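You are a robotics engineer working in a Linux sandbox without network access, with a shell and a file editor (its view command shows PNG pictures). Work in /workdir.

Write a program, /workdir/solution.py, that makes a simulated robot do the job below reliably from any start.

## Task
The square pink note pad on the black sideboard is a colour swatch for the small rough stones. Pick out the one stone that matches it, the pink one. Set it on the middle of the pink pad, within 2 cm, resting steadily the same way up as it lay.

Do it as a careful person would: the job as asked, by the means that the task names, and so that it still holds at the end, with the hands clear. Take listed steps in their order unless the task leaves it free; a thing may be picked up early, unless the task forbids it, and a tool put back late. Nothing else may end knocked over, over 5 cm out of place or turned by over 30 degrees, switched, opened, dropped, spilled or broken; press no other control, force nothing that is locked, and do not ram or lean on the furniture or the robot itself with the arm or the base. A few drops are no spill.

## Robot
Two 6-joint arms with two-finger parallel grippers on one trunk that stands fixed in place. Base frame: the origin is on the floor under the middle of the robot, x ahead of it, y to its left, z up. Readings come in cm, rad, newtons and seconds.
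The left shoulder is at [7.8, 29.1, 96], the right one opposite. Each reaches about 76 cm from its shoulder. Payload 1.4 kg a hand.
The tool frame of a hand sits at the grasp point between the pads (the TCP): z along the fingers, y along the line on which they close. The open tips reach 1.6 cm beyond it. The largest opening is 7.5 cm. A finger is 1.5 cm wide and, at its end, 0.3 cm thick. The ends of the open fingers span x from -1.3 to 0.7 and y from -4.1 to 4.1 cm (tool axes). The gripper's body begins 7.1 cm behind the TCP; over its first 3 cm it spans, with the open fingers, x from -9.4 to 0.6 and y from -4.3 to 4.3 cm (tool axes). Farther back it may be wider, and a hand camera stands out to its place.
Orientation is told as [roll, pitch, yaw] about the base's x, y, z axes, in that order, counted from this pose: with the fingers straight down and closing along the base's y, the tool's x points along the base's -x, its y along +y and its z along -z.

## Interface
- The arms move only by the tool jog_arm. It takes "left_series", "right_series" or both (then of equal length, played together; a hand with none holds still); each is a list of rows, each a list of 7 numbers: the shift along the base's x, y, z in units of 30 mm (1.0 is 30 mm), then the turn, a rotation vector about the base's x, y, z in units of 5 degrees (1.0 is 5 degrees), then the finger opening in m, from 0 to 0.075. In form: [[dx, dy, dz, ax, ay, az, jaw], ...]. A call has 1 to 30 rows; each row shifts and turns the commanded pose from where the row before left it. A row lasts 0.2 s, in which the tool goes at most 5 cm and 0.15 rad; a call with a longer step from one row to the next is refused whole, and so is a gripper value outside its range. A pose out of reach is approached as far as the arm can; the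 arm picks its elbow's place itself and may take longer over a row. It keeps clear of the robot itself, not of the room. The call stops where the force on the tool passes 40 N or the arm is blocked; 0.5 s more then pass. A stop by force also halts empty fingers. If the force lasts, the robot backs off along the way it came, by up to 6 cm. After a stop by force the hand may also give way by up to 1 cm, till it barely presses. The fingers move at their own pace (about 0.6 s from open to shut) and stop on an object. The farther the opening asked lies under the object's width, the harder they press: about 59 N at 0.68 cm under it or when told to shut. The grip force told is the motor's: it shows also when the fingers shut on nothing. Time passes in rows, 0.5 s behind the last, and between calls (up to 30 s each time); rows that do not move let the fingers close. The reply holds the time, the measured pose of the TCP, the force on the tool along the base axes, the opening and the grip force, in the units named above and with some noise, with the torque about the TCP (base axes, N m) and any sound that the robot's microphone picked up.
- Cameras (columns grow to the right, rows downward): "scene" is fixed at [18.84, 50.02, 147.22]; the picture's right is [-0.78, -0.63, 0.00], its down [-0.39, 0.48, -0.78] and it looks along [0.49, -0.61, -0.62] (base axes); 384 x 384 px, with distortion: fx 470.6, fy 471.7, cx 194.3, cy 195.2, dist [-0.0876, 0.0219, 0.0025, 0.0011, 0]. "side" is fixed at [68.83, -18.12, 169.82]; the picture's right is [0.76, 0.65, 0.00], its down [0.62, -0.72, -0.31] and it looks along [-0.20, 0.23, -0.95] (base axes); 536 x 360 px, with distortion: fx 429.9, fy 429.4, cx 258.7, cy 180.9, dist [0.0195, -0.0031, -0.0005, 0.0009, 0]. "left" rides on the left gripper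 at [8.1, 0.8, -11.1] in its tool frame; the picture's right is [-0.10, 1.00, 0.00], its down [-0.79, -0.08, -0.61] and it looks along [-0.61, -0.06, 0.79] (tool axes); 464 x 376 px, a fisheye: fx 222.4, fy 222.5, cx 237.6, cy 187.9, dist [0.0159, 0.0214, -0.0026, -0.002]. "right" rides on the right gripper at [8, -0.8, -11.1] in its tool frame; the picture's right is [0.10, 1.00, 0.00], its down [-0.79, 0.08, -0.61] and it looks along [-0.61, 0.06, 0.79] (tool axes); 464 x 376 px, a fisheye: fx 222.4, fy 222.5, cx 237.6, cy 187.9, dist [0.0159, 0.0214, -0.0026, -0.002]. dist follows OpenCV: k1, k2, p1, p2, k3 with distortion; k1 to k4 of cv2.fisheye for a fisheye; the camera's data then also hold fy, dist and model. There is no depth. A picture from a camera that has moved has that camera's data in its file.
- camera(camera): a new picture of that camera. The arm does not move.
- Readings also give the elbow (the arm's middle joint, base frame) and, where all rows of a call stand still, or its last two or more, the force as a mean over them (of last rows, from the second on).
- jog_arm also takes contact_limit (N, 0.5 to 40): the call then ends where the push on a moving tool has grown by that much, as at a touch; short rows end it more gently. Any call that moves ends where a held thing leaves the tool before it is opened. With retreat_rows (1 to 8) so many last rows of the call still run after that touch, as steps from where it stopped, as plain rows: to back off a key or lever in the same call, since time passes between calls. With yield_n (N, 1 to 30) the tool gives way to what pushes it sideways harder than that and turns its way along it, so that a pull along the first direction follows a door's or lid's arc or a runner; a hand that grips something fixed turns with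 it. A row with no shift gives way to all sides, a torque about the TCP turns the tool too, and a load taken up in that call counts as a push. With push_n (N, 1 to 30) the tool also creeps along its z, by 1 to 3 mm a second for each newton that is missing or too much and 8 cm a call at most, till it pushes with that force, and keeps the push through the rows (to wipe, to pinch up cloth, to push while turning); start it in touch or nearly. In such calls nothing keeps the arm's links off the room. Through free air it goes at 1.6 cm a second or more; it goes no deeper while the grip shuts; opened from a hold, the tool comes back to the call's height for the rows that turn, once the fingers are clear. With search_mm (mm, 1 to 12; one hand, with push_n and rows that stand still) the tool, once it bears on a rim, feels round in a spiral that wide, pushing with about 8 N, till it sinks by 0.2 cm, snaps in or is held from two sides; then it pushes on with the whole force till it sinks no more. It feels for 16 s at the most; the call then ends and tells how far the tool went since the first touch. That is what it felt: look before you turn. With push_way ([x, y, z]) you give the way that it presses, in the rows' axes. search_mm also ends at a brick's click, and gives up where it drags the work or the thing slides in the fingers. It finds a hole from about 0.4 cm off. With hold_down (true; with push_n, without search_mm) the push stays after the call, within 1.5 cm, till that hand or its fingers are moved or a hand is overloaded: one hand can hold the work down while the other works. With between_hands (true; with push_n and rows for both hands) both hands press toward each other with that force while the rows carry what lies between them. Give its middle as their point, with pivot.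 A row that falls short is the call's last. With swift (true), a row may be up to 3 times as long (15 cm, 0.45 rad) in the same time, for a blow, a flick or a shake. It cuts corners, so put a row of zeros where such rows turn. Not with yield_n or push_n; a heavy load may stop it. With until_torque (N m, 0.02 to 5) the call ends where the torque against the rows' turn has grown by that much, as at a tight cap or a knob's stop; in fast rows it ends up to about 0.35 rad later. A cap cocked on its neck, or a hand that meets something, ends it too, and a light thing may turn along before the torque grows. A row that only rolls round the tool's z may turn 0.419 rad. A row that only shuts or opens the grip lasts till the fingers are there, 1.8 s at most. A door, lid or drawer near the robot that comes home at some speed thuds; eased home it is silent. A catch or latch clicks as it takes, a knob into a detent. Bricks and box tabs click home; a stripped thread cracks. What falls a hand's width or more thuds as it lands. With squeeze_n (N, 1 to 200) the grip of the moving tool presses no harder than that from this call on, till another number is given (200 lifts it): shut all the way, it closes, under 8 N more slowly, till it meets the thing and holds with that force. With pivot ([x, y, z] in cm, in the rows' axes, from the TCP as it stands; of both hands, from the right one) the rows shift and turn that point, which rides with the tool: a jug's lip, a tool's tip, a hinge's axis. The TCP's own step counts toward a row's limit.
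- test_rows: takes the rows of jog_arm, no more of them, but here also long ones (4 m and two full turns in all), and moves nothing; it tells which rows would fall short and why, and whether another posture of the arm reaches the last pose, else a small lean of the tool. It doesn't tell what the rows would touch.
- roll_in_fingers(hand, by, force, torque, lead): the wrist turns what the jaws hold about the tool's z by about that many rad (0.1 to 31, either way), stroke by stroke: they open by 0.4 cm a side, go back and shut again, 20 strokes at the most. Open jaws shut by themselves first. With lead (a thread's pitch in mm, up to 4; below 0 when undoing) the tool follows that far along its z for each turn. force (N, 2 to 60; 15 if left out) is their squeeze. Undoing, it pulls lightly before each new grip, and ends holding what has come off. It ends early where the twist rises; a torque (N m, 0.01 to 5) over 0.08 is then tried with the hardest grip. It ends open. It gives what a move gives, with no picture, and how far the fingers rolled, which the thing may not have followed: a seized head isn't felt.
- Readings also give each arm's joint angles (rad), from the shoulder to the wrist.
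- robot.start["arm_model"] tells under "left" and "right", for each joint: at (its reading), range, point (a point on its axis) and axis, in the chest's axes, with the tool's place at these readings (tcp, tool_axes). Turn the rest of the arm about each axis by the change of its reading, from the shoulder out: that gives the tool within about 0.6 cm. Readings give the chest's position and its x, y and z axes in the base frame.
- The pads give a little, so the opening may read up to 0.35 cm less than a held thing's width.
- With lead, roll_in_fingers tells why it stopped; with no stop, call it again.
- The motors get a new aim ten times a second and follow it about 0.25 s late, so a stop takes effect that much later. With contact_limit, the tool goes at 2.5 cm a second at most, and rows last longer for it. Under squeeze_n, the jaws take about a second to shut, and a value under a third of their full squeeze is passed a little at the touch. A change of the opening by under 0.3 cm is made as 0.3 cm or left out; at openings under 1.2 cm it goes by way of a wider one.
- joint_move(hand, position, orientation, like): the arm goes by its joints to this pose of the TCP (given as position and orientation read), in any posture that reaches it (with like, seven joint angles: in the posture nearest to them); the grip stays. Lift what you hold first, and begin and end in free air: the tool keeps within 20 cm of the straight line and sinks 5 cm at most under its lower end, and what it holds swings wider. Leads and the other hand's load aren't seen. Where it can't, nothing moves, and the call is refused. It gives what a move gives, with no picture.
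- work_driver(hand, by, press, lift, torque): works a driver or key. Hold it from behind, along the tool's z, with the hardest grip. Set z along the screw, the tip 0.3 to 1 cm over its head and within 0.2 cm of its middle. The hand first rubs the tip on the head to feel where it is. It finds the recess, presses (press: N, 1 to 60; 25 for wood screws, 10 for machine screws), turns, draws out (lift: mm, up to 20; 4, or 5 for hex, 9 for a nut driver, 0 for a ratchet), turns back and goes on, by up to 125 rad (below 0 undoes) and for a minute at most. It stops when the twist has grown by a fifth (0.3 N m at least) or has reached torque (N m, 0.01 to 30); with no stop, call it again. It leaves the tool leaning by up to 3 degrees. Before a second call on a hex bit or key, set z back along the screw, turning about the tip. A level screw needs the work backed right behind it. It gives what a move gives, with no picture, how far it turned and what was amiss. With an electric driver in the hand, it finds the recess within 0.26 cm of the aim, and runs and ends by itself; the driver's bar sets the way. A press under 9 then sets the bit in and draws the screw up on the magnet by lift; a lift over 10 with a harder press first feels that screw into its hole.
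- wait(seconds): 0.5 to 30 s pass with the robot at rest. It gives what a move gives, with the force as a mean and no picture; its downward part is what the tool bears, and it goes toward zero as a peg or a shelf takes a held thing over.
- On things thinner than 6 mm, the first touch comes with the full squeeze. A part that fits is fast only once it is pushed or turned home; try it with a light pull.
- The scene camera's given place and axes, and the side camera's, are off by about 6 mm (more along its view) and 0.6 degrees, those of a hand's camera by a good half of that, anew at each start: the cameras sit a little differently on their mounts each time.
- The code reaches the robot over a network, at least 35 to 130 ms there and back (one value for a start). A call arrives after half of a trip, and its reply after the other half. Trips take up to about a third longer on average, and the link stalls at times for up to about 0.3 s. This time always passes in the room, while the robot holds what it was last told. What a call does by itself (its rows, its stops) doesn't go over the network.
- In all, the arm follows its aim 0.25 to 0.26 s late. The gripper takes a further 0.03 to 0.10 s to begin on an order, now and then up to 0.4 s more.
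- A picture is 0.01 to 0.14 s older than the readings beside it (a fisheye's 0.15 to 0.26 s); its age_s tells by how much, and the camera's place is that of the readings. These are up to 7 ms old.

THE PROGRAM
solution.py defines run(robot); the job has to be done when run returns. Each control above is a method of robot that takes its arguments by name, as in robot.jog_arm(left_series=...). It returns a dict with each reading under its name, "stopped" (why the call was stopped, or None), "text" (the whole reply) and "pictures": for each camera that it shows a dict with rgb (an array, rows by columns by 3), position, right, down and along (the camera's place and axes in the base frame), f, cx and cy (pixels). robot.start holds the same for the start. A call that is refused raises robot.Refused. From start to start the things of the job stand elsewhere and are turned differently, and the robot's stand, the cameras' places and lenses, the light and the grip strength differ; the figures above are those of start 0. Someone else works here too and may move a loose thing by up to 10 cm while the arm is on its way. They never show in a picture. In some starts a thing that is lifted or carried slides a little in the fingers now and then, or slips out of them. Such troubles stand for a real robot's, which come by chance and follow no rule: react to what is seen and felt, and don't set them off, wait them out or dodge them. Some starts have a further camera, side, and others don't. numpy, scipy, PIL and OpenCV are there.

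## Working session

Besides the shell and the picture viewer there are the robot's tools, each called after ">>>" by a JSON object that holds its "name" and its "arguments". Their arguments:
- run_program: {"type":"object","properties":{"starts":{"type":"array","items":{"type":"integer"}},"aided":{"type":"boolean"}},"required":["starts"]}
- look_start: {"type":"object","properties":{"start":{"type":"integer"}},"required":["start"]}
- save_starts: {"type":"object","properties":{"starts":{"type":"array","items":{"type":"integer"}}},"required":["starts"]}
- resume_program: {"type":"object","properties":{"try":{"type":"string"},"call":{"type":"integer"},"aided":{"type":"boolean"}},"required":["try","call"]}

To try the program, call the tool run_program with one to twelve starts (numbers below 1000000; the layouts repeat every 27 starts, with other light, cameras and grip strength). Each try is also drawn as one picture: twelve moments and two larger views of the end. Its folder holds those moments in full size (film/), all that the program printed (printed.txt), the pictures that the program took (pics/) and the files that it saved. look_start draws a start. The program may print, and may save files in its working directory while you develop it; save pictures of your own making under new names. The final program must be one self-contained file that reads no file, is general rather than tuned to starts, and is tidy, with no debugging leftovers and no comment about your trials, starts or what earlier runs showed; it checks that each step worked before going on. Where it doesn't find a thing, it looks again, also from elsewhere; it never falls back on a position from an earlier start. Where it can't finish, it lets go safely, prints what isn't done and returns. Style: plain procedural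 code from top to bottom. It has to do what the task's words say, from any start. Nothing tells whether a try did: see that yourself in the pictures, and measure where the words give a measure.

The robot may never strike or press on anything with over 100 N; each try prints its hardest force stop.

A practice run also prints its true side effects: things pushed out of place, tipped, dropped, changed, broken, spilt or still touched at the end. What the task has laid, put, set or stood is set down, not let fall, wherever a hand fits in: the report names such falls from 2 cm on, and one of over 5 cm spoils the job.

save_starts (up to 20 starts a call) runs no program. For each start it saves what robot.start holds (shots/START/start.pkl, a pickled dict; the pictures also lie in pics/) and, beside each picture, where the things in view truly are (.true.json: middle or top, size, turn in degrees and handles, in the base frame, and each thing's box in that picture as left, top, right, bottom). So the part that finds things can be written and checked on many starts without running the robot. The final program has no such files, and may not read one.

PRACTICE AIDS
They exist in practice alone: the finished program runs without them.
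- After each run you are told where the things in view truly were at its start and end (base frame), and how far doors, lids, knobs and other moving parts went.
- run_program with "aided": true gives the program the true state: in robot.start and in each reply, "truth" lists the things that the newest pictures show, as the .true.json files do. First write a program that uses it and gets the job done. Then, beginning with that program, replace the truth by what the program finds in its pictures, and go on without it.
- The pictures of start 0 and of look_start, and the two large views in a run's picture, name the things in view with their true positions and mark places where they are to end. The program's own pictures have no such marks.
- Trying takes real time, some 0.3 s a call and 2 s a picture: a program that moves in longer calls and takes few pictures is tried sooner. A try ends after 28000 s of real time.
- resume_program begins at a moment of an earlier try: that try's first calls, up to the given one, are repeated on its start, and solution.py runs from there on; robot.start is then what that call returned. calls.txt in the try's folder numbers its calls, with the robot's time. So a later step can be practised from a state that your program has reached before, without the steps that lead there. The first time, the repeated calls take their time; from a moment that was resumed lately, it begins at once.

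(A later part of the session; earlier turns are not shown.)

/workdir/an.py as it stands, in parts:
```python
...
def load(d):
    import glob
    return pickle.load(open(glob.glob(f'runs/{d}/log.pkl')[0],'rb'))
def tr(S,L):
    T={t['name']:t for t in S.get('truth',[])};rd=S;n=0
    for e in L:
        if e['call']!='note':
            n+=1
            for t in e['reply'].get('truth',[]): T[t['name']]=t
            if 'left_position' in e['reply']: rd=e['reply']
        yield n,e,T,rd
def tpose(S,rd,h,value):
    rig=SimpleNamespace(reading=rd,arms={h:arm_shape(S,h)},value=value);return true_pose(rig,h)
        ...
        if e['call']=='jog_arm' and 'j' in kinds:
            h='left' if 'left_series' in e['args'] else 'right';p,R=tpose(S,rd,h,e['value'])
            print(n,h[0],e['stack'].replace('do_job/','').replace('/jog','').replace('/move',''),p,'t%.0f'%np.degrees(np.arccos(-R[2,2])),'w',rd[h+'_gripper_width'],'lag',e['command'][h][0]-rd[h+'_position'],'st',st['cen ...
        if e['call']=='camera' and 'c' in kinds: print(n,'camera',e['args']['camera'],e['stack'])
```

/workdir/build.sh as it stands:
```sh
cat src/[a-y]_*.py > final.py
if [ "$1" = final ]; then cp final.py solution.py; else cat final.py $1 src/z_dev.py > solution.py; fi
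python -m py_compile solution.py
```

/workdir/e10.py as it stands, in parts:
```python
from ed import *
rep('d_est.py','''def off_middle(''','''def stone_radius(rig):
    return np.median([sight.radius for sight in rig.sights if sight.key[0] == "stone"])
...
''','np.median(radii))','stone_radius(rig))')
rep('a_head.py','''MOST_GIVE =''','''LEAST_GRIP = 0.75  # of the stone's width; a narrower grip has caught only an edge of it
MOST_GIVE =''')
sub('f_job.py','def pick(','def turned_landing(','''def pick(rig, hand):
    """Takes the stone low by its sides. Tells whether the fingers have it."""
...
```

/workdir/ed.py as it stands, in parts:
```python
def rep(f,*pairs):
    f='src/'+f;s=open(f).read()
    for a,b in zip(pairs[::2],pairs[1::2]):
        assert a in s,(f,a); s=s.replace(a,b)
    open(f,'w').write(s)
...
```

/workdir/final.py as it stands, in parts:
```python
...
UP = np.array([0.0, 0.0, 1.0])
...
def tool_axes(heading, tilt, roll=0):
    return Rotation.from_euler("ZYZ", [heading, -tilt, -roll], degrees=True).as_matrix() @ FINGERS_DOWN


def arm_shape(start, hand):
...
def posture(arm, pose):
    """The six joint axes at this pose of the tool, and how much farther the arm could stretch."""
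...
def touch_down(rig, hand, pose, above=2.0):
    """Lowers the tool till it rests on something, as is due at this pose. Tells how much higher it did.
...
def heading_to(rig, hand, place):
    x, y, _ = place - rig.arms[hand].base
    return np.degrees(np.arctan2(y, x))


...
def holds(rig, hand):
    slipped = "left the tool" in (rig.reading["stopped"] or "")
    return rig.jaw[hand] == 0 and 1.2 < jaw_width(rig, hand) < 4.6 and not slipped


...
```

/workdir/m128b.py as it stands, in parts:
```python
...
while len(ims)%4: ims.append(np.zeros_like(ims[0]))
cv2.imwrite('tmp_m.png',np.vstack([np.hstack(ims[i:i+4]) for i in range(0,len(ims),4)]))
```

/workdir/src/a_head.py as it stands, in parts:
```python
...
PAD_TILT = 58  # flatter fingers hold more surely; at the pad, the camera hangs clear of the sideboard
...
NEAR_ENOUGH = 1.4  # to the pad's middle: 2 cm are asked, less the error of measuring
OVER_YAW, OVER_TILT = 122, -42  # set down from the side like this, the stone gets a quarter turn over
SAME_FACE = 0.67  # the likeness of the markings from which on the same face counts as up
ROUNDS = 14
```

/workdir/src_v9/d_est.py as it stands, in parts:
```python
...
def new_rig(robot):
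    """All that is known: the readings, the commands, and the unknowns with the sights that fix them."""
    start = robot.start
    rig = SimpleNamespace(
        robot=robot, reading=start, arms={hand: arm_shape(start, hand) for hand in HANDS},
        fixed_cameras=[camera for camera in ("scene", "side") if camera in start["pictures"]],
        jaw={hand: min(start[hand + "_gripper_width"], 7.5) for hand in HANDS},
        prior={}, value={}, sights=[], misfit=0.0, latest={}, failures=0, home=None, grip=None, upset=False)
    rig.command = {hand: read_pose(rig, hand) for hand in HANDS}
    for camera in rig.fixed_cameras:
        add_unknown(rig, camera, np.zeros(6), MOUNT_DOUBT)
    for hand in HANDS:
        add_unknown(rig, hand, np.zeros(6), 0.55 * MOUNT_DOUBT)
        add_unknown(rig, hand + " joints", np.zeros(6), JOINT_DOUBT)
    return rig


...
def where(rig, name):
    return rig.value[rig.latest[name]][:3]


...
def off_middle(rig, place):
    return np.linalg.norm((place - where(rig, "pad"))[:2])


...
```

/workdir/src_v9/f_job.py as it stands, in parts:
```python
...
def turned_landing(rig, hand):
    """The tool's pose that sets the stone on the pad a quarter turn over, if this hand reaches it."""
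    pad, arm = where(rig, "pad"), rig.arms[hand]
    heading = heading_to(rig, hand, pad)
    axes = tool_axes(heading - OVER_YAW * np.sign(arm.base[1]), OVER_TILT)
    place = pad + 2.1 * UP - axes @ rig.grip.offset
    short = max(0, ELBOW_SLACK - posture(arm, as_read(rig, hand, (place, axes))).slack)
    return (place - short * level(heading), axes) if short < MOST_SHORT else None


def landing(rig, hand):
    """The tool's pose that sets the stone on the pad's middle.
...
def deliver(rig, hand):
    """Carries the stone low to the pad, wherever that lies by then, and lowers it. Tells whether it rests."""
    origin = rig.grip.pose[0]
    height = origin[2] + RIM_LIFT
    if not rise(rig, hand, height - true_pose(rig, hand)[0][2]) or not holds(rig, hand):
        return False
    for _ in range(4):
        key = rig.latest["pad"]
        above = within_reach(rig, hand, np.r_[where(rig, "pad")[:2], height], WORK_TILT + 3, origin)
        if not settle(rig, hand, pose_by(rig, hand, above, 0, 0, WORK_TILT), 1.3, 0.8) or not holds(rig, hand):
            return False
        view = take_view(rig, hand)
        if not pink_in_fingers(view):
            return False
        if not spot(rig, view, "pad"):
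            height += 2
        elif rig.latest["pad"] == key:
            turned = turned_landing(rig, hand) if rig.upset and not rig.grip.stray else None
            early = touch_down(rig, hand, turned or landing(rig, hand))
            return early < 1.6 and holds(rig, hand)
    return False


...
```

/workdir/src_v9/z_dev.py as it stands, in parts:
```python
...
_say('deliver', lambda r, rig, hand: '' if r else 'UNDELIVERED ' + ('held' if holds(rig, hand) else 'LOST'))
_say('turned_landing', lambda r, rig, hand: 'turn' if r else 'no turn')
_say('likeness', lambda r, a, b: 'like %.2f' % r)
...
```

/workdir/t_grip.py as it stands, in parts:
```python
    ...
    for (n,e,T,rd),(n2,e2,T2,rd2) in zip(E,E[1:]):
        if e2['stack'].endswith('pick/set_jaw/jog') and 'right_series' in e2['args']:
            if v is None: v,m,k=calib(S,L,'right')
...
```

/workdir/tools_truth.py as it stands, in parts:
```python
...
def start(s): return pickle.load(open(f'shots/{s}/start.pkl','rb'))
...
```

```bash
cd /workdir && export OMP_NUM_THREADS=1 OPENBLAS_NUM_THREADS=1 && cat > t_spin.py <<'EOF'
import pickle
exec(open('final.py').read())
np.set_printoptions(precision=1,suppress=True,linewidth=200,floatmode='fixed')
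S=pickle.load(open('shots/20/start.pkl','rb'))
arm=arm_shape(S,'right');print(arm)
for pad in ([62.6,-6.6,83],[62.3,-16.8,83],[59,-14,83],[55.3,-22,83],[48,-11.8,83]):
    pad=np.array(pad,float);h=np.degrees(np.arctan2(*(pad-arm.base)[1::-1]))
    print(pad,'h %.0f'%h)
    for yaw,tilt in ((122,-42),(0,58),(20,58),(30,50),(-40,58),(-50,58),(-60,58),(-60,70),(-70,58),(-80,58)):
        R=tool_axes(h+yaw,tilt);p=pad+1.7*UP
        print('   ',yaw,tilt,'slack %.1f'%posture(arm,(p,R)).slack,'camera',p+R@[8,-.8,-11.1]-pad,end=';\n')
EOF
python t_spin.py
```

```text
namespace(base=array([  6.0, -30.0,  96.0]), shoulder=np.float64(1.998224251608413), upper=np.float64(26.39770637195777), fore=np.float64(25.220242363384617), wrist=np.float64(7.3988848049100735), cross=array([ -4.4,  -0.0, -16.6]))
[62.6 -6.6 83.0] h 22
    122 -42 slack 0.4 camera [-0.7  1.5 15.3];
    0 58 slack 10.1 camera [-12.3  -6.0   0.8];
    20 58 slack 9.0 camera [-9.5 -9.8  0.8];
    30 50 slack 5.2 camera [ -7.7 -11.3   2.7];
    -40 58 slack 5.8 camera [-13.3   3.4   0.8];
    -50 58 slack 3.3 camera [-12.5   5.6   0.8];
    -60 58 slack 0.2 camera [-11.3   7.7   0.8];
    -60 70 slack 2.6 camera [-10.9   7.4  -2.0];
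    -70 58 slack -3.5 camera [-9.8  9.5  0.8];
    -80 58 slack -7.6 camera [-8.0 11.1  0.8];
[ 62.3 -16.8  83.0] h 13
    122 -42 slack 3.7 camera [-0.5  1.6 15.3];
    0 58 slack 13.5 camera [-13.1  -3.9   0.8];
    20 58 slack 12.4 camera [-11.0  -8.1   0.8];
    30 50 slack 8.5 camera [-9.4 -9.9  2.7];
    -40 58 slack 9.1 camera [-12.5   5.4   0.8];
    -50 58 slack 6.6 camera [-11.4   7.5   0.8];
    -60 58 slack 3.4 camera [-9.9  9.4  0.8];
    -60 70 slack 5.7 camera [-9.6  9.1 -2.0];
    -70 58 slack -0.3 camera [-8.1 11.0  0.8];
    -80 58 slack -4.4 camera [-6.1 12.2  0.8];
[ 59.0 -14.0  83.0] h 17
    122 -42 slack 6.0 camera [-0.6  1.6 15.3];
    0 58 slack 15.9 camera [-12.8  -4.7   0.8];
    20 58 slack 14.8 camera [-10.5  -8.8   0.8];
    30 50 slack 10.9 camera [ -8.8 -10.5   2.7];
    -40 58 slack 11.5 camera [-12.9   4.6   0.8];
    -50 58 slack 8.9 camera [-11.9   6.8   0.8];
    -60 58 slack 5.7 camera [-10.5   8.8   0.8];
    -60 70 slack 8.0 camera [-10.1   8.4  -2.0];
    -70 58 slack 1.9 camera [-8.8 10.5  0.8];
    -80 58 slack -2.1 camera [-6.9 11.8  0.8];
[ 55.3 -22.0  83.0] h 9
    122 -42 slack 11.0 camera [-0.4  1.6 15.3];
    0 58 slack 21.3 camera [-13.3  -3.0   0.8];
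    20 58 slack 20.1 camera [-11.5  -7.4   0.8];
    30 50 slack 16.1 camera [-10.1  -9.2   2.7];
    -40 58 slack 16.7 camera [-12.1   6.3   0.8];
    -50 58 slack 14.0 camera [-10.9   8.3   0.8];
    -60 58 slack 10.7 camera [-9.3 10.1  0.8];
    -60 70 slack 12.8 camera [-8.9  9.7 -2.0];
    -70 58 slack 6.9 camera [-7.4 11.5  0.8];
    -80 58 slack 2.8 camera [-5.2 12.6  0.8];
[ 48.0 -11.8  83.0] h 23
    122 -42 slack 14.8 camera [-0.8  1.5 15.3];
    0 58 slack 25.4 camera [-12.2  -6.2   0.8];
    20 58 slack 24.2 camera [ -9.4 -10.0   0.8];
    30 50 slack 20.1 camera [ -7.5 -11.4   2.7];
    -40 58 slack 20.6 camera [-13.3   3.1   0.8];
    -50 58 slack 17.9 camera [-12.6   5.4   0.8];
    -60 58 slack 14.5 camera [-11.4   7.5   0.8];
    -60 70 slack 16.4 camera [-11.1   7.2  -2.0];
    -70 58 slack 10.6 camera [-10.0   9.4   0.8];
    -80 58 slack 6.6 camera [-8.2 11.0  0.8];
```

```bash
cd /workdir && python - <<'EOF'
from ed import *
rep('a_head.py','''OVER_YAW, OVER_TILT = 122, -42  # set down from the side like this, the stone gets a quarter turn over
''','''OVER = 122, -42  # set down with this yaw and tilt, the stone gets a quarter turn over
SPUN = -58, PAD_TILT  # and with these it is only spun round, so that it goes over in another direction next
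TURNS = OVER, SPUN, SPUN, OVER, SPUN, SPUN, OVER, SPUN
''','ROUNDS = 14','ROUNDS = 30')
rep('d_est.py','failures=0, home=None','failures=0, turns=0, home=None')
rep('f_job.py','''    """The tool's pose that sets the stone on the pad a quarter turn over, if this hand reaches it."""
    pad, arm = where(rig, "pad"), rig.arms[hand]
    heading = heading_to(rig, hand, pad)
    axes = tool_axes(heading - OVER_YAW * np.sign(arm.base[1]), OVER_TILT)
''','''    """The tool's pose that sets the stone on the pad with its next turn, if this hand reaches it."""
    pad, arm = where(rig, "pad"), rig.arms[hand]
    heading = heading_to(rig, hand, pad)
    yaw, tilt = TURNS[rig.turns % len(TURNS)]
    axes = tool_axes(heading - yaw * np.sign(arm.base[1]), tilt)
''','''            early = touch_down(rig, hand, turned or landing(rig, hand))
''','''            rig.turns += turned is not None
            early = touch_down(rig, hand, turned or landing(rig, hand))
''')
rep('z_dev.py',"lambda r, rig, hand: 'turn' if r else 'no turn'","lambda r, rig, hand: ('OVER' if r[1][2, 0] > 0 else 'spin') if r else 'no turn'")
EOF
cat > x_force.py <<'EOF'
# practice only: after the first delivery, turn the stone regardless of its looks, then let the program recover
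_like, _turned, _transfer, _TURNS = likeness, turned_landing, transfer, TURNS
FORCED = []
def transfer(rig, hand):
    if not FORCED:
        k = int(abs(rig.robot.start['left_position'][0]) * 1000 + rig.robot.start['pictures']['scene']['rgb'].sum()) % 6
        FORCED.append(list(["T", "TT", "TSST", "TS", "TST", "TSST"][k])); print('FORCE', ''.join(FORCED[0]))
    _transfer(rig, hand)
    if FORCED[0] and off_middle(rig, where(rig, "stone")) < 4: rig.upset = True
def turned_landing(rig, hand):
    global TURNS
    if not FORCED[0]: return _turned(rig, hand)
    TURNS = (OVER if FORCED[0][0] == 'T' else SPUN,)
    r = _turned(rig, hand); TURNS = _TURNS
    if r: FORCED[0].pop(0); rig.turns = -1
    return r
def likeness(a, b):
    s = _like(a, b)
    return s - 1 if FORCED and FORCED[0] else s
EOF
grep -n "failures=0" src/d_est.py; sh build.sh x_force.py
```

```text
11:        prior={}, value={}, sights=[], misfit=0.0, latest={}, failures=0, turns=0, home=None, grip=None, upset=False)
```

>>> {"name": "run_program", "arguments": {"starts": [101,103,104,105,106,107], "aided": true}}

```text
start 101: the program ran to its end; ended at 450 s after 208 calls; force stops 0; side effects: none; picture: runs/037_start101/film.png
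truly, at the start (base frame, cm): rhodonite stone middle [66.4, 16.1, 83.5], turned -144.0 degrees; sticky notes middle [62.6, -6.6, 82.5], turned 98.0 degrees; coral piece middle [63.4, 31.3, 86.8], turned -90.0 degrees; quartz stone middle [64.7, 11.1, 83.5], turned -72.0 degrees; malachite stone middle [59.5, -30.0, 82.9], turned -90.0 degrees; stone dish middle [69.0, 12.5, 83.9], turned -90.0 degrees; quartz stone middle [69.0, 8.0, 83.7], turned 0.0 degrees
truly, at the end (base frame, cm): rhodonite stone middle [62.3, -5.5, 84.0], turned -114.0 degrees; sticky notes middle [62.3, -6.6, 82.5], turned 98.0 degrees; malachite stone middle [59.5, -30.0, 82.9], turned -90.0 degrees; coral piece middle [63.4, 31.3, 86.8], turned -90.0 degrees; table flag middle [66.5, -35.7, 105.5], turned 40.0 degrees; pyrite cluster middle [62.9, -42.5, 83.9], turned -90.0 degrees; small pot middle [60.5, -53.0, 85.1], turned -90.0 degrees
truly, parts that move: salt lamp switch turns from 0 (shut) to 50 (open) degrees: 50 at the start, 50 to 50 on the way, 50 at the end; black sideboard top drawer slides from 0 (shut) to 280 (open) mm: 0 at the start, 0 to 0 on the way, 0 at the end
l off 23.3
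; FORCE T
l down 0.3; l down 0.2; l off 0.2
; r off 0.2
; T0 like -0.15; r down -0.4; OVER; r down -0.1; r off 1.0
; T87 like 0.54; r down -0.6; NO GRIP; r off 1.0
; T87 like 0.53; r down -0.7; UNDELIVERED LOST; r off 3.7
; T118 like 0.62; r down -0.5; OVER; r down -0.8; r off 1.2
; T0 like 0.93;

start 103: the program ran to its end; ended at 1552 s after 526 calls; force stops 0; side effects: none; picture: runs/037_start103/film.png
truly, at the start (base frame, cm): rhodonite stone middle [61.4, 16.1, 83.5], turned -144.0 degrees; sticky notes middle [55.3, -14.3, 82.5], turned -125.0 degrees; malachite stone middle [54.5, -30.0, 82.9], turned -90.0 degrees; coral piece middle [58.4, 31.3, 86.8], turned -90.0 degrees; table flag middle [61.5, -35.7, 105.5], turned 40.0 degrees; quartz stone middle [59.7, 11.1, 83.5], turned -72.0 degrees; salt lamp middle [71.0, -12.5, 92.2], turned -90.0 degrees; quartz stone middle [64.0, 8.0, 83.7], turned 0.0 degrees; pyrite cluster middle [57.8, -42.5, 83.9], turned -90.0 degrees
truly, at the end (base frame, cm): rhodonite stone middle [57.1, -14.1, 84.0], turned -124.0 degrees; sticky notes middle [57.3, -14.2, 82.5], turned -130.0 degrees; malachite stone middle [54.5, -30.0, 82.9], turned -90.0 degrees; coral piece middle [58.4, 31.3, 86.8], turned -90.0 degrees; table flag middle [61.5, -35.7, 105.5], turned 40.0 degrees; pyrite cluster middle [57.8, -42.5, 83.9], turned -90.0 degrees; small pot middle [55.5, -53.0, 85.1], turned -90.0 degrees; quartz stone middle [59.7, 11.1, 83.5], turned -72.0 degrees; table flag middle [63.5, -51.2, 105.5], turned 40.0 degrees
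truly, parts that move: black sideboard top drawer slides from 0 (shut) to 280 (open) mm: 0 at the start, 0 to 0 on the way, 0 at the end; salt lamp switch turns from 0 (shut) to 50 (open) degrees: 50 at the start, 50 to 50 on the way, 50 at the end
l off 31.2
; FORCE TSST
l down -0.1; l down 0.0; l off 0.1
; r off 0.3
; T0 like -0.09; r down -0.3; UNDELIVERED LOST; r off 0.7
; T0 like -0.08; r down -0.5; OVER; r down inf; UNDELIVERED LOST; r off 1.6
; T0 like -0.10; r down -0.3; spin; r down inf; UNDELIVERED LOST; r off 2.5
; T87 like -0.54; r down -0.8; spin; r down -0.5; r off 0.9
; T87 like -0.44; r down -0.6; UNDELIVERED LOST; r off 1.2
; T87 like -0.44; r down -0.6; UNDELIVERED LOST; r off 4.4
; yaw 40; r down 0.1; UNDELIVERED LOST; r off 1.7
; T169 like -0.51; r down -0.4; OVER; r down 0.9; r off 1.3
; T169 like 0.49; r down -0.3; OVER; r down -0.1; r off 0.6
; T118 like 0.54; r down -0.2; spin; r down -1.1; r off 0.7
; T118 like 0.52; r down -0.3; spin; r down -1.1; r off 0.5
; T118 like 0.50; r down -0.3; OVER; r down -0.8; r off 1.4
; T0 like 0.88; r down -0.1; r down -0.2; r off 0.3
;

start 104: the program ran to its end; ended at 493 s after 234 calls; force stops 0; side effects: none; picture: runs/037_start104/film.png
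truly, at the start (base frame, cm): rhodonite stone middle [66.4, 6.1, 83.5], turned -144.0 degrees; sticky notes middle [59.1, -18.1, 82.5], turned 179.0 degrees; quartz stone middle [64.7, 1.1, 83.5], turned -72.0 degrees; malachite stone middle [59.5, -40.0, 82.9], turned -90.0 degrees; coral piece middle [63.4, 21.3, 86.8], turned -90.0 degrees; quartz stone middle [69.0, -2.0, 83.7], turned 0.0 degrees
truly, at the end (base frame, cm): rhodonite stone middle [59.7, -17.0, 84.0], turned -124.0 degrees; sticky notes middle [59.4, -17.1, 82.5], turned -176.0 degrees; malachite stone middle [59.5, -40.0, 82.9], turned -90.0 degrees; coral piece middle [63.4, 21.3, 86.8], turned -90.0 degrees; table flag middle [66.5, -45.7, 105.5], turned 40.0 degrees
truly, parts that move: salt lamp switch turns from 0 (shut) to 50 (open) degrees: 50 at the start, 50 to 50 on the way, 50 at the end; black sideboard top drawer slides from 0 (shut) to 280 (open) mm: 0 at the start, 0 to 0 on the way, 0 at the end
l off 25.0
; FORCE TT
l down -0.0; l down 0.0; l off 0.4
; r off 0.5
; T0 like -0.29; r down 0.2; OVER; r down -0.9; r off 1.8
; T69 like -0.48; r down -0.1; OVER; r down -1.0; r off 1.1
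; T118 like 0.57; r down -0.4; OVER; r down -0.2; r off 1.4
; T0 like 0.88; r down 0.1; r down -0.1; r off 0.1
;

start 105: the program ran to its end; ended at 686 s after 309 calls; force stops 0; side effects: none; picture: runs/037_start105/film.png
truly, at the start (base frame, cm): rhodonite stone middle [66.4, 6.1, 83.5], turned -144.0 degrees; sticky notes middle [61.2, -18.2, 82.5], turned -85.0 degrees; malachite stone middle [59.5, -40.0, 82.9], turned -90.0 degrees; quartz stone middle [64.7, 1.1, 83.5], turned -72.0 degrees; coral piece middle [63.4, 21.3, 86.8], turned -90.0 degrees
truly, at the end (base frame, cm): rhodonite stone middle [61.5, -17.6, 84.0], turned 178.0 degrees; sticky notes middle [61.4, -17.7, 82.5], turned -84.0 degrees; malachite stone middle [59.5, -40.0, 82.9], turned -90.0 degrees; coral piece middle [63.4, 21.3, 86.8], turned -90.0 degrees; table flag middle [66.5, -45.7, 105.5], turned 40.0 degrees
truly, parts that move: salt lamp switch turns from 0 (shut) to 50 (open) degrees: 50 at the start, 50 to 50 on the way, 50 at the end; black sideboard top drawer slides from 0 (shut) to 280 (open) mm: 0 at the start, 0 to 0 on the way, 0 at the end
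l off 24.9
; FORCE TST
l down -0.3; l down -0.5; l off 0.0
; r off 0.1
; T0 like -0.13; r down -0.3; OVER; r down -0.1; r off 1.6
; T87 like -0.48; r down -0.6; NO GRIP; r off 1.7
; T87 like -0.47; r down -0.6; spin; r down -1.0; r off 0.9
; T87 like -0.44; r down -0.5; OVER; r down -0.8; r off 0.9
; T169 like 0.51; r down -0.5; OVER; r down -0.3; r off 1.6
; T0 like 0.85; r down -0.3; r down -0.3; r off 0.2
;

start 106: the program ran to its end; ended at 507 s after 243 calls; force stops 0; side effects: none; picture: runs/037_start106/film.png
truly, at the start (base frame, cm): rhodonite stone middle [61.4, 16.1, 83.5], turned -144.0 degrees; sticky notes middle [56.9, -13.1, 82.5], turned 142.0 degrees; quartz stone middle [59.7, 11.1, 83.5], turned -72.0 degrees; coral piece middle [58.4, 31.3, 86.8], turned -90.0 degrees; stone dish middle [64.0, 12.5, 83.9], turned -90.0 degrees; quartz stone middle [64.0, 8.0, 83.7], turned 0.0 degrees; malachite stone middle [54.5, -30.0, 82.9], turned -90.0 degrees; obsidian stone middle [66.6, 16.1, 83.6], turned 144.0 degrees; agate stone middle [68.3, 11.1, 83.4], turned 72.0 degrees
truly, at the end (base frame, cm): rhodonite stone middle [58.7, -13.4, 84.0], turned -126.0 degrees; sticky notes middle [58.5, -14.0, 82.5], turned 138.0 degrees; malachite stone middle [54.5, -30.0, 82.9], turned -90.0 degrees; coral piece middle [58.4, 31.3, 86.8], turned -90.0 degrees; table flag middle [61.5, -35.7, 105.5], turned 40.0 degrees; pyrite cluster middle [57.8, -42.5, 83.9], turned -90.0 degrees; small pot middle [55.5, -53.0, 85.1], turned -90.0 degrees; quartz stone middle [59.7, 11.1, 83.5], turned -72.0 degrees; table flag middle [63.5, -51.2, 105.5], turned 40.0 degrees
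truly, parts that move: black sideboard top drawer slides from 0 (shut) to 280 (open) mm: 0 at the start, 0 to 0 on the way, 0 at the end; salt lamp switch turns from 0 (shut) to 50 (open) degrees: 50 at the start, 50 to 50 on the way, 50 at the end
l off 29.4
; FORCE TS
l down 0.2; l down -0.1; l off 0.3
; r off 0.4
; T0 like -0.11; r down -0.0; OVER; r down -0.6; r off 2.0
; T172 like -0.50; r down -0.3; spin; r down -1.1; r off 0.7
; T172 like 0.51; r down -0.3; OVER; r down -0.6; r off 1.5
; T0 like 0.87; r down -0.2; r down -0.1; r off 0.5
;

start 107: the program ran to its end; ended at 796 s after 331 calls; force stops 0; side effects: sticky notes was pushed out of place; picture: runs/037_start107/film.png
truly, at the start (base frame, cm): rhodonite stone middle [66.4, 11.1, 83.5], turned -144.0 degrees; sticky notes middle [60.8, -17.0, 82.5], turned -52.0 degrees; coral piece middle [63.4, 26.3, 86.8], turned -90.0 degrees; quartz stone middle [64.7, 6.1, 83.5], turned -72.0 degrees; stone dish middle [69.0, 7.5, 83.9], turned -90.0 degrees; quartz stone middle [69.0, 3.0, 83.7], turned 0.0 degrees
truly, at the end (base frame, cm): rhodonite stone middle [65.3, -20.2, 84.0], turned -161.0 degrees; sticky notes middle [65.9, -19.7, 82.5], turned -66.0 degrees; malachite stone middle [59.5, -35.0, 82.9], turned -90.0 degrees; coral piece middle [63.4, 26.3, 86.8], turned -90.0 degrees; table flag middle [66.5, -40.7, 105.5], turned 40.0 degrees; pyrite cluster middle [62.9, -47.5, 83.9], turned -90.0 degrees
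truly, parts that move: salt lamp switch turns from 0 (shut) to 50 (open) degrees: 50 at the start, 50 to 50 on the way, 50 at the end; black sideboard top drawer slides from 0 (shut) to 280 (open) mm: 0 at the start, 0 to 0 on the way, 0 at the end
l off 29.0
; FORCE TT
l down 0.0; l down 0.1; l off 0.3
; r off 0.2
; T0 like -0.17; r down -0.4; NO GRIP; r off 1.0
; T0 like -0.14; r down -0.4; OVER; r down 0.7; r off 1.5
; T169 like -0.49; r down -0.7; NO GRIP; r off 1.9
; T172 like -0.47; r down -0.4; OVER; r down -0.0; r off 2.7
; T0 like 0.89; r down -1.3; NO GRIP; r off 2.6
; T0 like 0.87; r down -1.5; NO GRIP; r off 2.8
; T0 like 0.82; r down -0.6; NO GRIP; r off 2.7
; T0 like 0.84; r down -0.5; r down -0.7; r off 1.0
;
```

```bash
cd /workdir && export OMP_NUM_THREADS=1 OPENBLAS_NUM_THREADS=1 && cat > an2.py <<'EOF'
import sys
from an import *
S,L=load(sys.argv[1]);lo,hi=(map(int,sys.argv[2:4]) if len(sys.argv)>2 else(0,9999));full=len(sys.argv)>4
last=None
for n,e,T,rd in tr(S,L):
    if not lo<=n<=hi or e['call']!='jog_arm': continue
    st=T['rhodonite stone'];pd=T['sticky notes']
    h='left' if 'left_series' in e['args'] else 'right';p,R=tpose(S,rd,h,e['value'])
    now=(st['centre'],st['tilt'],st['yaw'],pd['centre'],pd['yaw'])
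    if full or now!=last: print(n,h[0],e['stack'].replace('do_job/','').replace('transfer/','').replace('/jog','').replace('/move','').replace('f/',''),p,'w',rd[h+'_gripper_width'],'lag',e['command'][h][0]-rd[h+'_position'],'st',*now[:3],'pad',now[3][:2],now[4],(rd['stopped'] or '')[:40],'F',rd[h+'_force'] if full else '')
    last=now
EOF
python an2.py 037_start107 60 331
```

```text
61 r pick/measure [57.4 -9.5 91.8] w 6.01 lag [-9.8  2.1  4.9] st [60.7, -17.2, 84.0] 0 -178.0 pad [60.8, -17.0] -52.0  F 
76 r pick/set_jaw [ 59.3 -17.9  84.2] w 0.06 lag [-0.3 -0.2 -0.1] st [61.9, -16.6, 84.0] 0 -160.0 pad [60.9, -17.0] -52.0  F 
77 r pick/set_jaw [ 59.4 -17.9  84.2] w 6.01 lag [-0.3 -0.2 -0.2] st [61.9, -16.5, 84.0] 0 -160.0 pad [60.8, -16.8] -52.0  F 
102 r pick/set_jaw [ 61.0 -17.2  84.3] w 3.02 lag [-0.4 -0.3  0.1] st [62.0, -16.7, 84.0] 0 -158.0 pad [60.9, -16.9] -53.0  F 
103 r deliver/rise/settle [ 61.7 -16.9  88.4] w 3.02 lag [-1.1 -0.6 -4.0] st [62.6, -16.6, 88.2] 4 -158.0 pad [60.9, -16.9] -53.0  F 
104 r deliver/settle [ 60.4 -17.4  88.5] w 3.02 lag [1.7 0.4 1.0] st [61.2, -16.9, 88.0] 9 -158.0 pad [60.9, -16.9] -53.0  F 
106 r deliver/touch_down/settle [ 60.5 -17.3  87.0] w 3.02 lag [ 0.1 -0.2  0.4] st [60.3, -17.7, 85.7] 101 101.0 pad [60.9, -16.9] -53.0  F 
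107 r deliver/touch_down/settle [ 60.6 -17.3  87.0] w 3.02 lag [0.2 0.1 1.1] st [60.4, -17.7, 85.7] 101 100.0 pad [60.9, -16.9] -53.0  F 
108 r deliver/touch_down/settle [ 60.6 -17.3  87.4] w 3.02 lag [ 0.0  0.0 -0.6] st [60.4, -17.7, 86.1] 101 100.0 pad [60.9, -16.9] -53.0  F 
109 r deliver/touch_down [ 60.7 -17.3  87.5] w 3.02 lag [0.3 0.2 1.1] st [60.5, -17.7, 86.2] 101 100.0 pad [60.9, -16.9] -53.0  F 
110 r deliver/touch_down [ 60.7 -17.2  87.5] w 3.02 lag [0.2 0.1 0.7] st [60.5, -17.6, 86.2] 101 101.0 pad [60.9, -16.9] -53.0  F 
112 r deliver/touch_down [ 60.7 -17.2  87.3] w 3.02 lag [ 0.1  0.0 -0.0] st [60.5, -17.6, 86.1] 101 100.0 pad [60.9, -16.9] -53.0  F 
113 r deliver/touch_down [ 60.6 -17.3  86.7] w 3.02 lag [0.2 0.1 0.2] st [60.3, -17.7, 85.4] 101 97.0 pad [60.9, -16.9] -53.0  F 
114 r deliver/touch_down [ 60.6 -17.3  86.4] w 3.02 lag [0.1 0.1 0.1] st [60.3, -17.7, 85.1] 101 97.0 pad [60.9, -16.9] -53.0  F 
115 r deliver/touch_down [ 60.5 -17.3  86.0] w 3.02 lag [ 0.1  0.0 -0.1] st [60.3, -17.7, 84.8] 101 95.0 pad [60.9, -16.9] -53.0  F 
116 r deliver/touch_down [ 60.5 -17.3  86.0] w 3.02 lag [ 0.0 -0.0 -0.5] st [60.3, -17.7, 84.8] 101 96.0 pad [60.9, -16.9] -53.0  F 
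117 r deliver/touch_down [ 60.5 -17.4  86.0] w 3.02 lag [-0.1 -0.0 -0.9] st [60.3, -17.8, 84.8] 101 96.0 pad [60.9, -16.9] -53.0  F 
118 r deliver/touch_down [ 60.6 -17.4  85.9] w 3.02 lag [-0.3  0.0 -1.3] st [60.4, -17.8, 84.8] 102 96.0 pad [60.9, -16.9] -53.0  F 
121 r let_go/set_jaw [ 60.6 -17.4  85.8] w 4.51 lag [-0.0  0.1  0.2] st [59.2, -16.4, 84.0] 169 130.0 pad [60.9, -16.9] -53.0  F 
148 r pick/set_jaw [ 58.0 -17.1  84.3] w 0.0 lag [-0.2 -0.4  0.1] st [60.9, -16.6, 84.0] 172 114.0 pad [62.3, -18.2] -50.0  F 
179 r pick/set_jaw [ 60.4 -17.1  84.2] w 3.55 lag [-0.4 -0.4 -0.1] st [61.1, -16.9, 84.0] 172 115.0 pad [62.6, -18.6] -51.0  F 
180 r deliver/rise/settle [ 60.9 -16.8  88.3] w 3.55 lag [-1.0 -0.7 -4.2] st [61.7, -16.9, 88.1] 174 114.0 pad [62.6, -18.6] -51.0  F 
181 r deliver/rise/settle [ 61.0 -16.9  88.5] w 3.55 lag [0.3 0.0 1.0] st [61.7, -16.9, 88.4] 174 114.0 pad [62.6, -18.6] -51.0  F 
182 r deliver/settle [ 61.3 -18.5  87.9] w 3.55 lag [0.6 1.6 1.9] st [61.8, -18.4, 87.5] 164 114.0 pad [62.6, -18.6] -51.0  F 
183 r deliver/settle [ 61.8 -18.6  88.9] w 3.55 lag [-0.1 -0.1 -1.0] st [62.2, -18.5, 88.5] 165 114.0 pad [62.6, -18.6] -51.0  F 
185 r deliver/touch_down/settle [ 62.0 -18.3  87.1] w 3.55 lag [ 0.6 -0.3  2.5] st [61.7, -19.0, 86.3] 74 -135.0 pad [62.6, -18.6] -51.0  F 
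186 r deliver/touch_down [ 61.8 -18.4  86.9] w 3.55 lag [0.2 0.1 1.2] st [61.6, -19.0, 86.0] 74 -135.0 pad [62.6, -18.6] -51.0  F 
187 r deliver/touch_down [ 61.9 -18.4  86.8] w 3.55 lag [0.1 0.1 0.8] st [61.6, -19.0, 85.9] 74 -135.0 pad [62.6, -18.6] -51.0  F 
188 r deliver/touch_down [ 61.8 -18.3  86.8] w 3.55 lag [ 0.1 -0.0  0.4] st [61.6, -18.9, 86.0] 74 -135.0 pad [62.6, -18.6] -51.0  F 
189 r deliver/touch_down [ 61.8 -18.3  86.7] w 3.55 lag [ 0.0 -0.1  0.0] st [61.6, -19.0, 85.9] 74 -135.0 pad [62.6, -18.6] -51.0  F 
190 r deliver/touch_down [ 61.7 -18.4  86.3] w 3.55 lag [ 0.1 -0.1  0.0] st [61.4, -19.0, 85.5] 74 -135.0 pad [62.6, -18.6] -51.0  F 
191 r deliver/touch_down [ 61.6 -18.4  85.6] w 3.55 lag [ 0.1 -0.0  0.2] st [61.3, -19.1, 84.8] 74 -135.0 pad [62.6, -18.6] -51.0  F 
192 r deliver/touch_down [ 61.6 -18.5  85.5] w 3.55 lag [ 0.1 -0.0 -0.0] st [61.3, -19.1, 84.7] 75 -135.0 pad [62.6, -18.6] -51.0  F 
193 r deliver/touch_down [ 61.5 -18.5  85.3] w 3.55 lag [ 0.0 -0.0 -0.3] st [61.3, -19.1, 84.5] 74 -135.0 pad [62.6, -18.6] -51.0  F 
195 r deliver/touch_down [ 61.7 -18.6  85.3] w 3.55 lag [-0.3 -0.0 -1.1] st [61.4, -19.2, 84.5] 74 -135.0 pad [62.6, -18.6] -51.0  F 
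196 r deliver/touch_down [ 61.7 -18.6  85.2] w 3.55 lag [-0.4 -0.1 -1.6] st [61.4, -19.2, 84.5] 73 -135.0 pad [62.6, -18.6] -51.0  F 
198 r let_go/set_jaw [ 61.6 -18.5  85.1] w 5.04 lag [ 0.0 -0.0  0.5] st [60.2, -17.7, 84.0] 0 -155.0 pad [62.6, -18.6] -51.0  F 
218 r pick/touch_down [ 58.3 -18.2  83.3] w 6.05 lag [-0.2 -0.2 -0.7] st [60.3, -17.6, 84.0] 0 -154.0 pad [62.8, -18.5] -50.0  F 
219 r pick/touch_down [ 58.3 -18.2  83.2] w 6.05 lag [-0.3 -0.3 -1.0] st [60.4, -17.6, 84.0] 0 -154.0 pad [62.8, -18.4] -50.0  F 
223 r pick/set_jaw [ 58.2 -18.2  83.2] w 0.06 lag [-0.2 -0.2 -0.5] st [62.1, -17.9, 84.0] 0 -159.0 pad [64.7, -18.8] -53.0  F 
246 r pick/touch_down [ 59.9 -18.1  83.3] w 6.01 lag [-0.3 -0.4 -1.3] st [62.1, -17.9, 84.0] 0 -159.0 pad [64.8, -18.8] -53.0  F 
249 r pick/set_jaw [ 59.7 -18.0  83.5] w 0.0 lag [ 0.1 -0.5 -0.3] st [63.4, -18.0, 84.0] 0 178.0 pad [65.9, -19.7] -65.0  F 
277 r pick/set_jaw [ 61.8 -18.1  84.2] w 0.73 lag [-0.1 -0.4 -0.3] st [64.6, -17.5, 84.0] 0 -161.0 pad [65.9, -19.7] -65.0 stopped in row 4 (right hand): the held  F 
278 r pick/set_jaw [ 61.8 -18.2  84.2] w 6.03 lag [-0.0  0.0 -0.0] st [64.7, -17.3, 84.0] 0 -160.0 pad [65.9, -19.7] -66.0  F 
301 r pick/set_jaw [ 63.9 -17.3  84.1] w 3.02 lag [-0.5 -0.2 -0.1] st [64.8, -17.4, 84.0] 1 -158.0 pad [65.9, -19.7] -66.0  F 
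302 r deliver/rise/settle [ 64.5 -17.2  88.1] w 3.02 lag [-1.1 -0.3 -4.1] st [65.3, -17.3, 88.0] 4 -158.0 pad [65.9, -19.7] -66.0  F 
303 r deliver/rise/settle [ 64.5 -17.2  88.3] w 3.02 lag [0.3 0.1 1.2] st [65.3, -17.3, 88.3] 3 -158.0 pad [65.9, -19.7] -66.0  F 
304 r deliver/settle [ 64.5 -19.8  87.8] w 3.02 lag [0.8 2.7 1.9] st [65.0, -19.9, 87.6] 10 -161.0 pad [65.9, -19.7] -66.0  F 
305 r deliver/settle [ 64.7 -20.0  88.6] w 3.02 lag [-0.0  0.0 -0.9] st [65.3, -20.2, 88.3] 10 -161.0 pad [65.9, -19.7] -66.0  F 
307 r deliver/touch_down/settle [ 64.7 -19.9  86.4] w 3.02 lag [ 0.1 -0.1  3.8] st [65.5, -20.2, 86.4] 1 -161.0 pad [65.9, -19.7] -66.0  F 
308 r deliver/touch_down/settle [ 64.7 -19.9  86.9] w 3.02 lag [-0.1 -0.0 -0.9] st [65.5, -20.2, 86.8] 1 -161.0 pad [65.9, -19.7] -66.0  F 
309 r deliver/touch_down [ 64.5 -19.9  86.7] w 3.02 lag [0.4 0.0 1.4] st [65.3, -20.2, 86.6] 1 -161.0 pad [65.9, -19.7] -66.0  F 
311 r deliver/touch_down [ 64.5 -19.9  86.7] w 3.02 lag [ 0.3 -0.1  0.5] st [65.3, -20.2, 86.7] 1 -161.0 pad [65.9, -19.7] -66.0  F 
313 r deliver/touch_down [ 64.4 -19.9  86.3] w 3.02 lag [ 0.2 -0.0  0.0] st [65.3, -20.3, 86.3] 1 -161.0 pad [65.9, -19.7] -66.0  F 
314 r deliver/touch_down [ 64.3 -20.0  85.7] w 3.02 lag [ 0.2 -0.0  0.1] st [65.2, -20.2, 85.7] 1 -161.0 pad [65.9, -19.7] -66.0  F 
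315 r deliver/touch_down [ 64.2 -19.9  85.4] w 3.02 lag [ 0.3 -0.1 -0.0] st [65.0, -20.3, 85.3] 2 -161.0 pad [65.9, -19.7] -66.0  F 
316 r deliver/touch_down [ 64.2 -19.9  85.0] w 3.02 lag [ 0.1 -0.1 -0.1] st [65.0, -20.3, 85.0] 2 -161.0 pad [65.9, -19.7] -66.0  F 
317 r deliver/touch_down [ 64.1 -19.9  84.4] w 3.02 lag [ 0.2 -0.1  0.1] st [64.9, -20.3, 84.3] 2 -161.0 pad [65.9, -19.7] -66.0  F 
318 r deliver/touch_down [ 64.1 -20.0  84.2] w 3.02 lag [ 0.1  0.0 -0.1] st [64.9, -20.3, 84.1] 2 -161.0 pad [65.9, -19.7] -66.0  F 
320 r deliver/touch_down [ 64.2 -20.0  84.1] w 3.02 lag [-0.2 -0.1 -1.0] st [65.0, -20.3, 84.1] 2 -161.0 pad [65.9, -19.7] -66.0  F 
321 r deliver/touch_down [ 64.4 -19.9  84.1] w 3.02 lag [-0.5 -0.1 -1.4] st [65.2, -20.2, 84.1] 2 -161.0 pad [65.9, -19.7] -66.0  F 
322 r deliver/touch_down [ 64.5 -19.9  84.1] w 3.02 lag [-0.7 -0.2 -1.8] st [65.3, -20.2, 84.1] 1 -161.0 pad [65.9, -19.7] -66.0  F 
324 r let_go/set_jaw [ 64.5 -20.0  84.2] w 4.54 lag [-0.3 -0.1  0.1] st [65.3, -20.2, 84.0] 0 -161.0 pad [65.9, -19.7] -66.0  F 
```

```bash
cd /workdir && export OMP_NUM_THREADS=1 OPENBLAS_NUM_THREADS=1 && python an2.py 037_start103 60 400 | grep -v "touch_down \[" | cut -c1-200 | head -70
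```

```text
61 r pick/measure [51.9 -6.8 90.7] w 6.0 lag [-9.8  0.8  4.9] st [55.4, -14.4, 84.0] 0 179.0 pad [55.3, -14.4] -125.0  F 
75 r pick/set_jaw [ 54.5 -14.5  83.3] w 2.75 lag [-0.6 -0.2 -0.1] st [55.4, -14.4, 84.0] 0 178.0 pad [55.3, -14.3] -125.0  F 
76 r deliver/rise/settle [ 55.3 -14.2  87.0] w 0.4 lag [-1.4 -0.5 -3.8] st [55.7, -14.3, 84.0] 0 174.0 pad [55.3, -14.3] -125.0 stopped in row 4 (right hand): the held  F 
102 r pick/set_jaw [ 54.4 -14.4  83.4] w 2.62 lag [-0.3 -0.2 -0.1] st [55.8, -14.1, 84.0] 1 176.0 pad [55.3, -14.3] -125.0  F 
103 r deliver/rise/settle [ 55.2 -14.1  87.7] w 2.62 lag [-1.1 -0.5 -4.4] st [56.5, -13.9, 88.5] 5 176.0 pad [55.3, -14.3] -125.0  F 
104 r deliver/settle [ 54.5 -14.4  87.3] w 2.62 lag [1.3 0.4 1.1] st [55.7, -14.2, 87.6] 10 176.0 pad [55.3, -14.3] -125.0  F 
106 r deliver/touch_down/settle [ 54.7 -14.3  86.6] w 0.0 lag [0.3 0.0 0.3] st [54.7, -15.8, 84.0] 0 168.0 pad [55.3, -14.4] -125.0 stopped in row 9 (right hand): the held  F 
131 r pick/set_jaw [ 53.6 -15.9  83.4] w 2.71 lag [-0.4 -0.2 -0.1] st [54.9, -15.7, 84.0] 0 176.0 pad [55.4, -14.3] -125.0  F 
132 r deliver/rise/settle [ 54.4 -15.6  87.7] w 2.71 lag [-1.2 -0.5 -4.5] st [55.6, -15.5, 88.5] 5 176.0 pad [55.4, -14.3] -125.0  F 
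133 r deliver/settle [ 54.7 -14.6  87.3] w 2.71 lag [ 0.3 -0.9  1.1] st [55.7, -14.7, 87.7] 9 176.0 pad [55.4, -14.3] -125.0  F 
135 r deliver/touch_down/settle [ 54.7 -14.3  86.6] w 0.0 lag [ 0.4 -0.1  0.5] st [58.1, -15.3, 84.3] 87 122.0 pad [55.4, -14.3] -125.0 stopped in row 10 (right hand): the held F 
159 r pick/set_jaw [ 56.8 -15.4  83.3] w 2.35 lag [-0.4 -0.2 -0.1] st [58.1, -14.9, 84.4] 88 138.0 pad [55.4, -14.3] -125.0  F 
160 r deliver/rise/settle [ 57.6 -15.0  87.7] w 2.35 lag [-1.2 -0.5 -4.5] st [58.8, -14.7, 89.0] 84 141.0 pad [55.4, -14.3] -125.0  F 
161 r deliver/settle [ 55.3 -14.4  87.2] w 2.35 lag [ 2.8 -0.6  1.1] st [56.5, -14.2, 88.1] 96 131.0 pad [55.4, -14.3] -125.0  F 
163 r deliver/touch_down/settle [ 55.0 -13.5  85.4] w 2.35 lag [ 0.8 -0.7  1.3] st [55.7, -14.8, 86.3] 87 84.0 pad [55.4, -14.3] -125.0  F 
164 r deliver/touch_down/settle [ 55.2 -13.4  85.9] w 2.35 lag [-0.1 -0.0 -0.7] st [55.9, -14.7, 86.9] 87 83.0 pad [55.4, -14.3] -125.0  F 
176 r let_go/set_jaw [ 55.0 -13.6  83.4] w 4.05 lag [-0.2  0.1  0.0] st [55.8, -14.8, 84.3] 87 81.0 pad [55.5, -14.3] -125.0  F 
201 r pick/set_jaw [ 55.1 -14.8  83.4] w 3.48 lag [-0.4 -0.3 -0.1] st [55.8, -14.8, 84.3] 88 80.0 pad [55.5, -14.3] -125.0  F 
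202 r deliver/rise/settle [ 55.9 -14.4  87.8] w 2.46 lag [-1.3 -0.6 -4.5] st [56.1, -13.9, 84.3] 88 37.0 pad [55.5, -14.3] -125.0 stopped in row 5 (right hand): the held  F 
203 r let_go/set_jaw [ 55.9 -14.4  87.8] w 3.96 lag [-0.0  0.0 -0.0] st [56.1, -13.9, 84.3] 87 38.0 pad [55.5, -14.3] -125.0  F 
228 r pick/set_jaw [ 55.3 -13.9  83.4] w 1.91 lag [-0.3 -0.2 -0.0] st [56.3, -13.7, 84.3] 90 18.0 pad [55.5, -14.3] -125.0  F 
229 r deliver/rise/settle [ 56.0 -13.6  87.9] w 0.0 lag [-1.1 -0.5 -4.5] st [59.4, -13.4, 84.1] 117 12.0 pad [55.5, -14.3] -125.0 stopped in row 6 (right hand): the held  F 
253 r pick/set_jaw [ 60.3 -13.2  83.6] w 2.85 lag [-0.5 -0.3 -0.4] st [59.7, -13.5, 84.1] 117 0.0 pad [55.7, -14.3] -126.0  F 
254 r pick [ 59.3 -14.9  85.6] w 2.85 lag [ 0.5  1.3 -2.4] st [58.6, -14.9, 86.1] 117 -1.0 pad [55.7, -14.3] -126.0  F 
255 r deliver/rise/settle [ 59.5 -14.8  87.7] w 2.85 lag [-0.3 -0.3 -1.2] st [58.9, -14.9, 88.2] 118 -1.0 pad [55.7, -14.3] -126.0  F 
256 r deliver/settle [ 56.1 -14.3  88.3] w 1.73 lag [ 3.5 -0.4  0.8] st [54.9, -12.7, 84.0] 169 -11.0 pad [55.7, -14.3] -126.0 stopped in row 9 (right hand): the held  F 
282 r pick/set_jaw [ 54.2 -12.6  83.4] w 2.81 lag [-0.4 -0.4 -0.2] st [55.1, -12.3, 84.0] 169 -20.0 pad [56.3, -14.8] -129.0  F 
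283 r deliver/rise/settle [ 54.9 -12.3  87.7] w 2.71 lag [-1.1 -0.8 -4.5] st [56.0, -12.0, 88.9] 169 -22.0 pad [56.3, -14.8] -129.0  F 
284 r deliver/settle [ 55.0 -14.1  87.2] w 2.71 lag [0.6 2.0 1.1] st [56.0, -13.7, 88.2] 168 -23.0 pad [56.3, -14.8] -129.0  F 
285 r deliver/settle [ 55.5 -14.0  88.0] w 2.71 lag [-0.1 -0.1 -0.9] st [56.4, -13.7, 89.0] 169 -23.0 pad [56.3, -14.8] -129.0  F 
287 r deliver/touch_down/settle [ 55.6 -13.7  86.4] w 2.68 lag [ 0.3 -0.7  2.4] st [55.0, -14.1, 85.6] 81 50.0 pad [56.3, -14.8] -129.0  F 
301 r let_go/set_jaw [ 55.4 -13.7  84.7] w 4.19 lag [-0.3 -0.3 -1.0] st [56.5, -16.0, 84.0] 169 89.0 pad [56.3, -14.8] -129.0  F 
325 r pick/set_jaw [ 55.9 -15.9  83.4] w 3.23 lag [-0.4 -0.2 -0.2] st [56.5, -15.9, 84.0] 168 92.0 pad [56.3, -14.8] -129.0  F 
326 r deliver/rise/settle [ 56.6 -15.6  87.8] w 3.23 lag [-1.2 -0.5 -4.5] st [57.1, -15.7, 88.5] 165 93.0 pad [56.3, -14.8] -129.0  F 
327 r deliver/settle [ 55.7 -14.8  87.3] w 3.23 lag [ 1.7 -0.6  1.0] st [55.9, -15.1, 87.9] 170 91.0 pad [56.3, -14.8] -129.0  F 
329 r deliver/touch_down/settle [ 56.0 -13.9  86.5] w 3.18 lag [-0.1 -1.1  0.3] st [55.7, -14.7, 86.7] 87 -142.0 pad [56.3, -14.8] -129.0  F 
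342 r let_go/set_jaw [ 55.5 -14.3  84.4] w 4.68 lag [0.1 0.1 0.4] st [56.2, -15.5, 84.2] 118 -146.0 pad [56.3, -14.8] -129.0  F 
366 r pick/set_jaw [ 55.6 -15.3  83.4] w 2.48 lag [-0.3 -0.1 -0.2] st [56.2, -15.4, 84.2] 118 -147.0 pad [56.3, -14.8] -129.0  F 
367 r deliver/rise/settle [ 56.3 -15.0  87.6] w 2.48 lag [-1.1 -0.4 -4.4] st [56.9, -15.3, 88.5] 116 -147.0 pad [56.3, -14.8] -129.0  F 
368 r deliver/settle [ 55.9 -14.9  87.4] w 2.48 lag [ 1.2 -0.0  1.0] st [56.2, -15.2, 88.2] 121 -147.0 pad [56.3, -14.8] -129.0  F 
370 r deliver/touch_down/settle [ 55.8 -13.9  86.0] w 2.48 lag [ 0.6 -0.6  0.8] st [55.6, -14.9, 86.7] 120 156.0 pad [56.3, -14.8] -129.0  F 
371 r deliver/touch_down/settle [ 55.8 -13.9  86.2] w 2.48 lag [-0.0  0.0 -0.5] st [55.6, -14.9, 87.0] 120 156.0 pad [56.3, -14.8] -129.0  F 
387 r let_go/set_jaw [ 55.5 -14.1  83.5] w 3.98 lag [-0.2 -0.0  0.2] st [55.4, -14.8, 84.2] 118 155.0 pad [56.4, -14.7] -130.0  F 
```

```bash
cd /workdir && export OMP_NUM_THREADS=1 OPENBLAS_NUM_THREADS=1 && cat > an3.py <<'EOF'
import sys,glob
from an import *
ims=[]
for d in sorted(sum((glob.glob(f'runs/{p}_start*') for p in sys.argv[1:]),[])):
    S,L=load(d[5:]);out=d[5:]+': ';k=0
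    for n,e,T,rd in tr(S,L):
        if e['call']=='note': continue
        if e['call']=='jog_arm':
            h='left' if 'left_series' in e['args'] else 'right'
            if e['stack'].endswith('pick/set_jaw/jog'): out+=' | %s grip %.2f'%(h[0],rd[h+'_gripper_width']);w=rd[h+'_gripper_width']
            elif 'deliver' in e['stack']:
                if 'left the tool' in (rd['stopped'] or ''): out+=' LOST(%s %s)'%(e['stack'].split('deliver/')[1].split('/')[0],rd['stopped'][11:18])
                elif abs(rd[h+'_gripper_width']-w)>0.03: w=rd[h+'_gripper_width'];out+=' w%.2f'%w
        elif e['call']=='camera' and 'deliver' in e['stack']:
            h=e['args']['camera'];im=e['reply']['pictures'][h]['rgb'][120:240,185:295,::-1]
            im=cv2.resize(np.uint8(255*(im/255.)**0.6),None,fx=1.5,fy=1.5);cv2.putText(im,d.split('start')[1]+h[0]+' %.2f'%w,(2,12),0,0.45,(0,255,0),1);ims.append(im)
    print(out)
while len(ims)%8: ims.append(np.zeros_like(ims[0]))
cv2.imwrite('tmp_m.png',np.vstack([np.hstack(ims[i:i+8]) for i in range(0,len(ims),8)]))
EOF
python an3.py 034 035
```

```text
034_start100:  | l grip 2.85 LOST(settle row 12 ) | l grip 2.74 LOST(rise row 6 () | l grip 2.77 | r grip 2.96
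034_start101:  | l grip 2.79
034_start102:  | l grip 2.83 w2.80
034_start103:  | l grip 2.81 w2.75
034_start104:  | l grip 2.78
034_start105:  | l grip 2.85
034_start106:  | l grip 2.92
034_start107:  | l grip 2.86
034_start108:  | l grip 2.78
034_start109:  | l grip 2.81
034_start110:  | l grip 2.79
034_start111:  | l grip 2.86 w2.80
035_start112:  | l grip 2.81 LOST(rise row 6 () | l grip 2.77
035_start113:  | l grip 3.00 w2.95 w2.90
035_start114:  | l grip 2.81
035_start115:  | l grip 2.78
035_start116:  | l grip 2.89 w2.82
035_start117:  | l grip 2.80
035_start118:  | l grip 2.77
035_start119:  | l grip 2.81
035_start120:  | l grip 2.91 w2.86
035_start121:  | l grip 2.86
035_start122:  | l grip 2.79 LOST(rise row 6 () | l grip 2.88
035_start123:  | l grip 2.83
```

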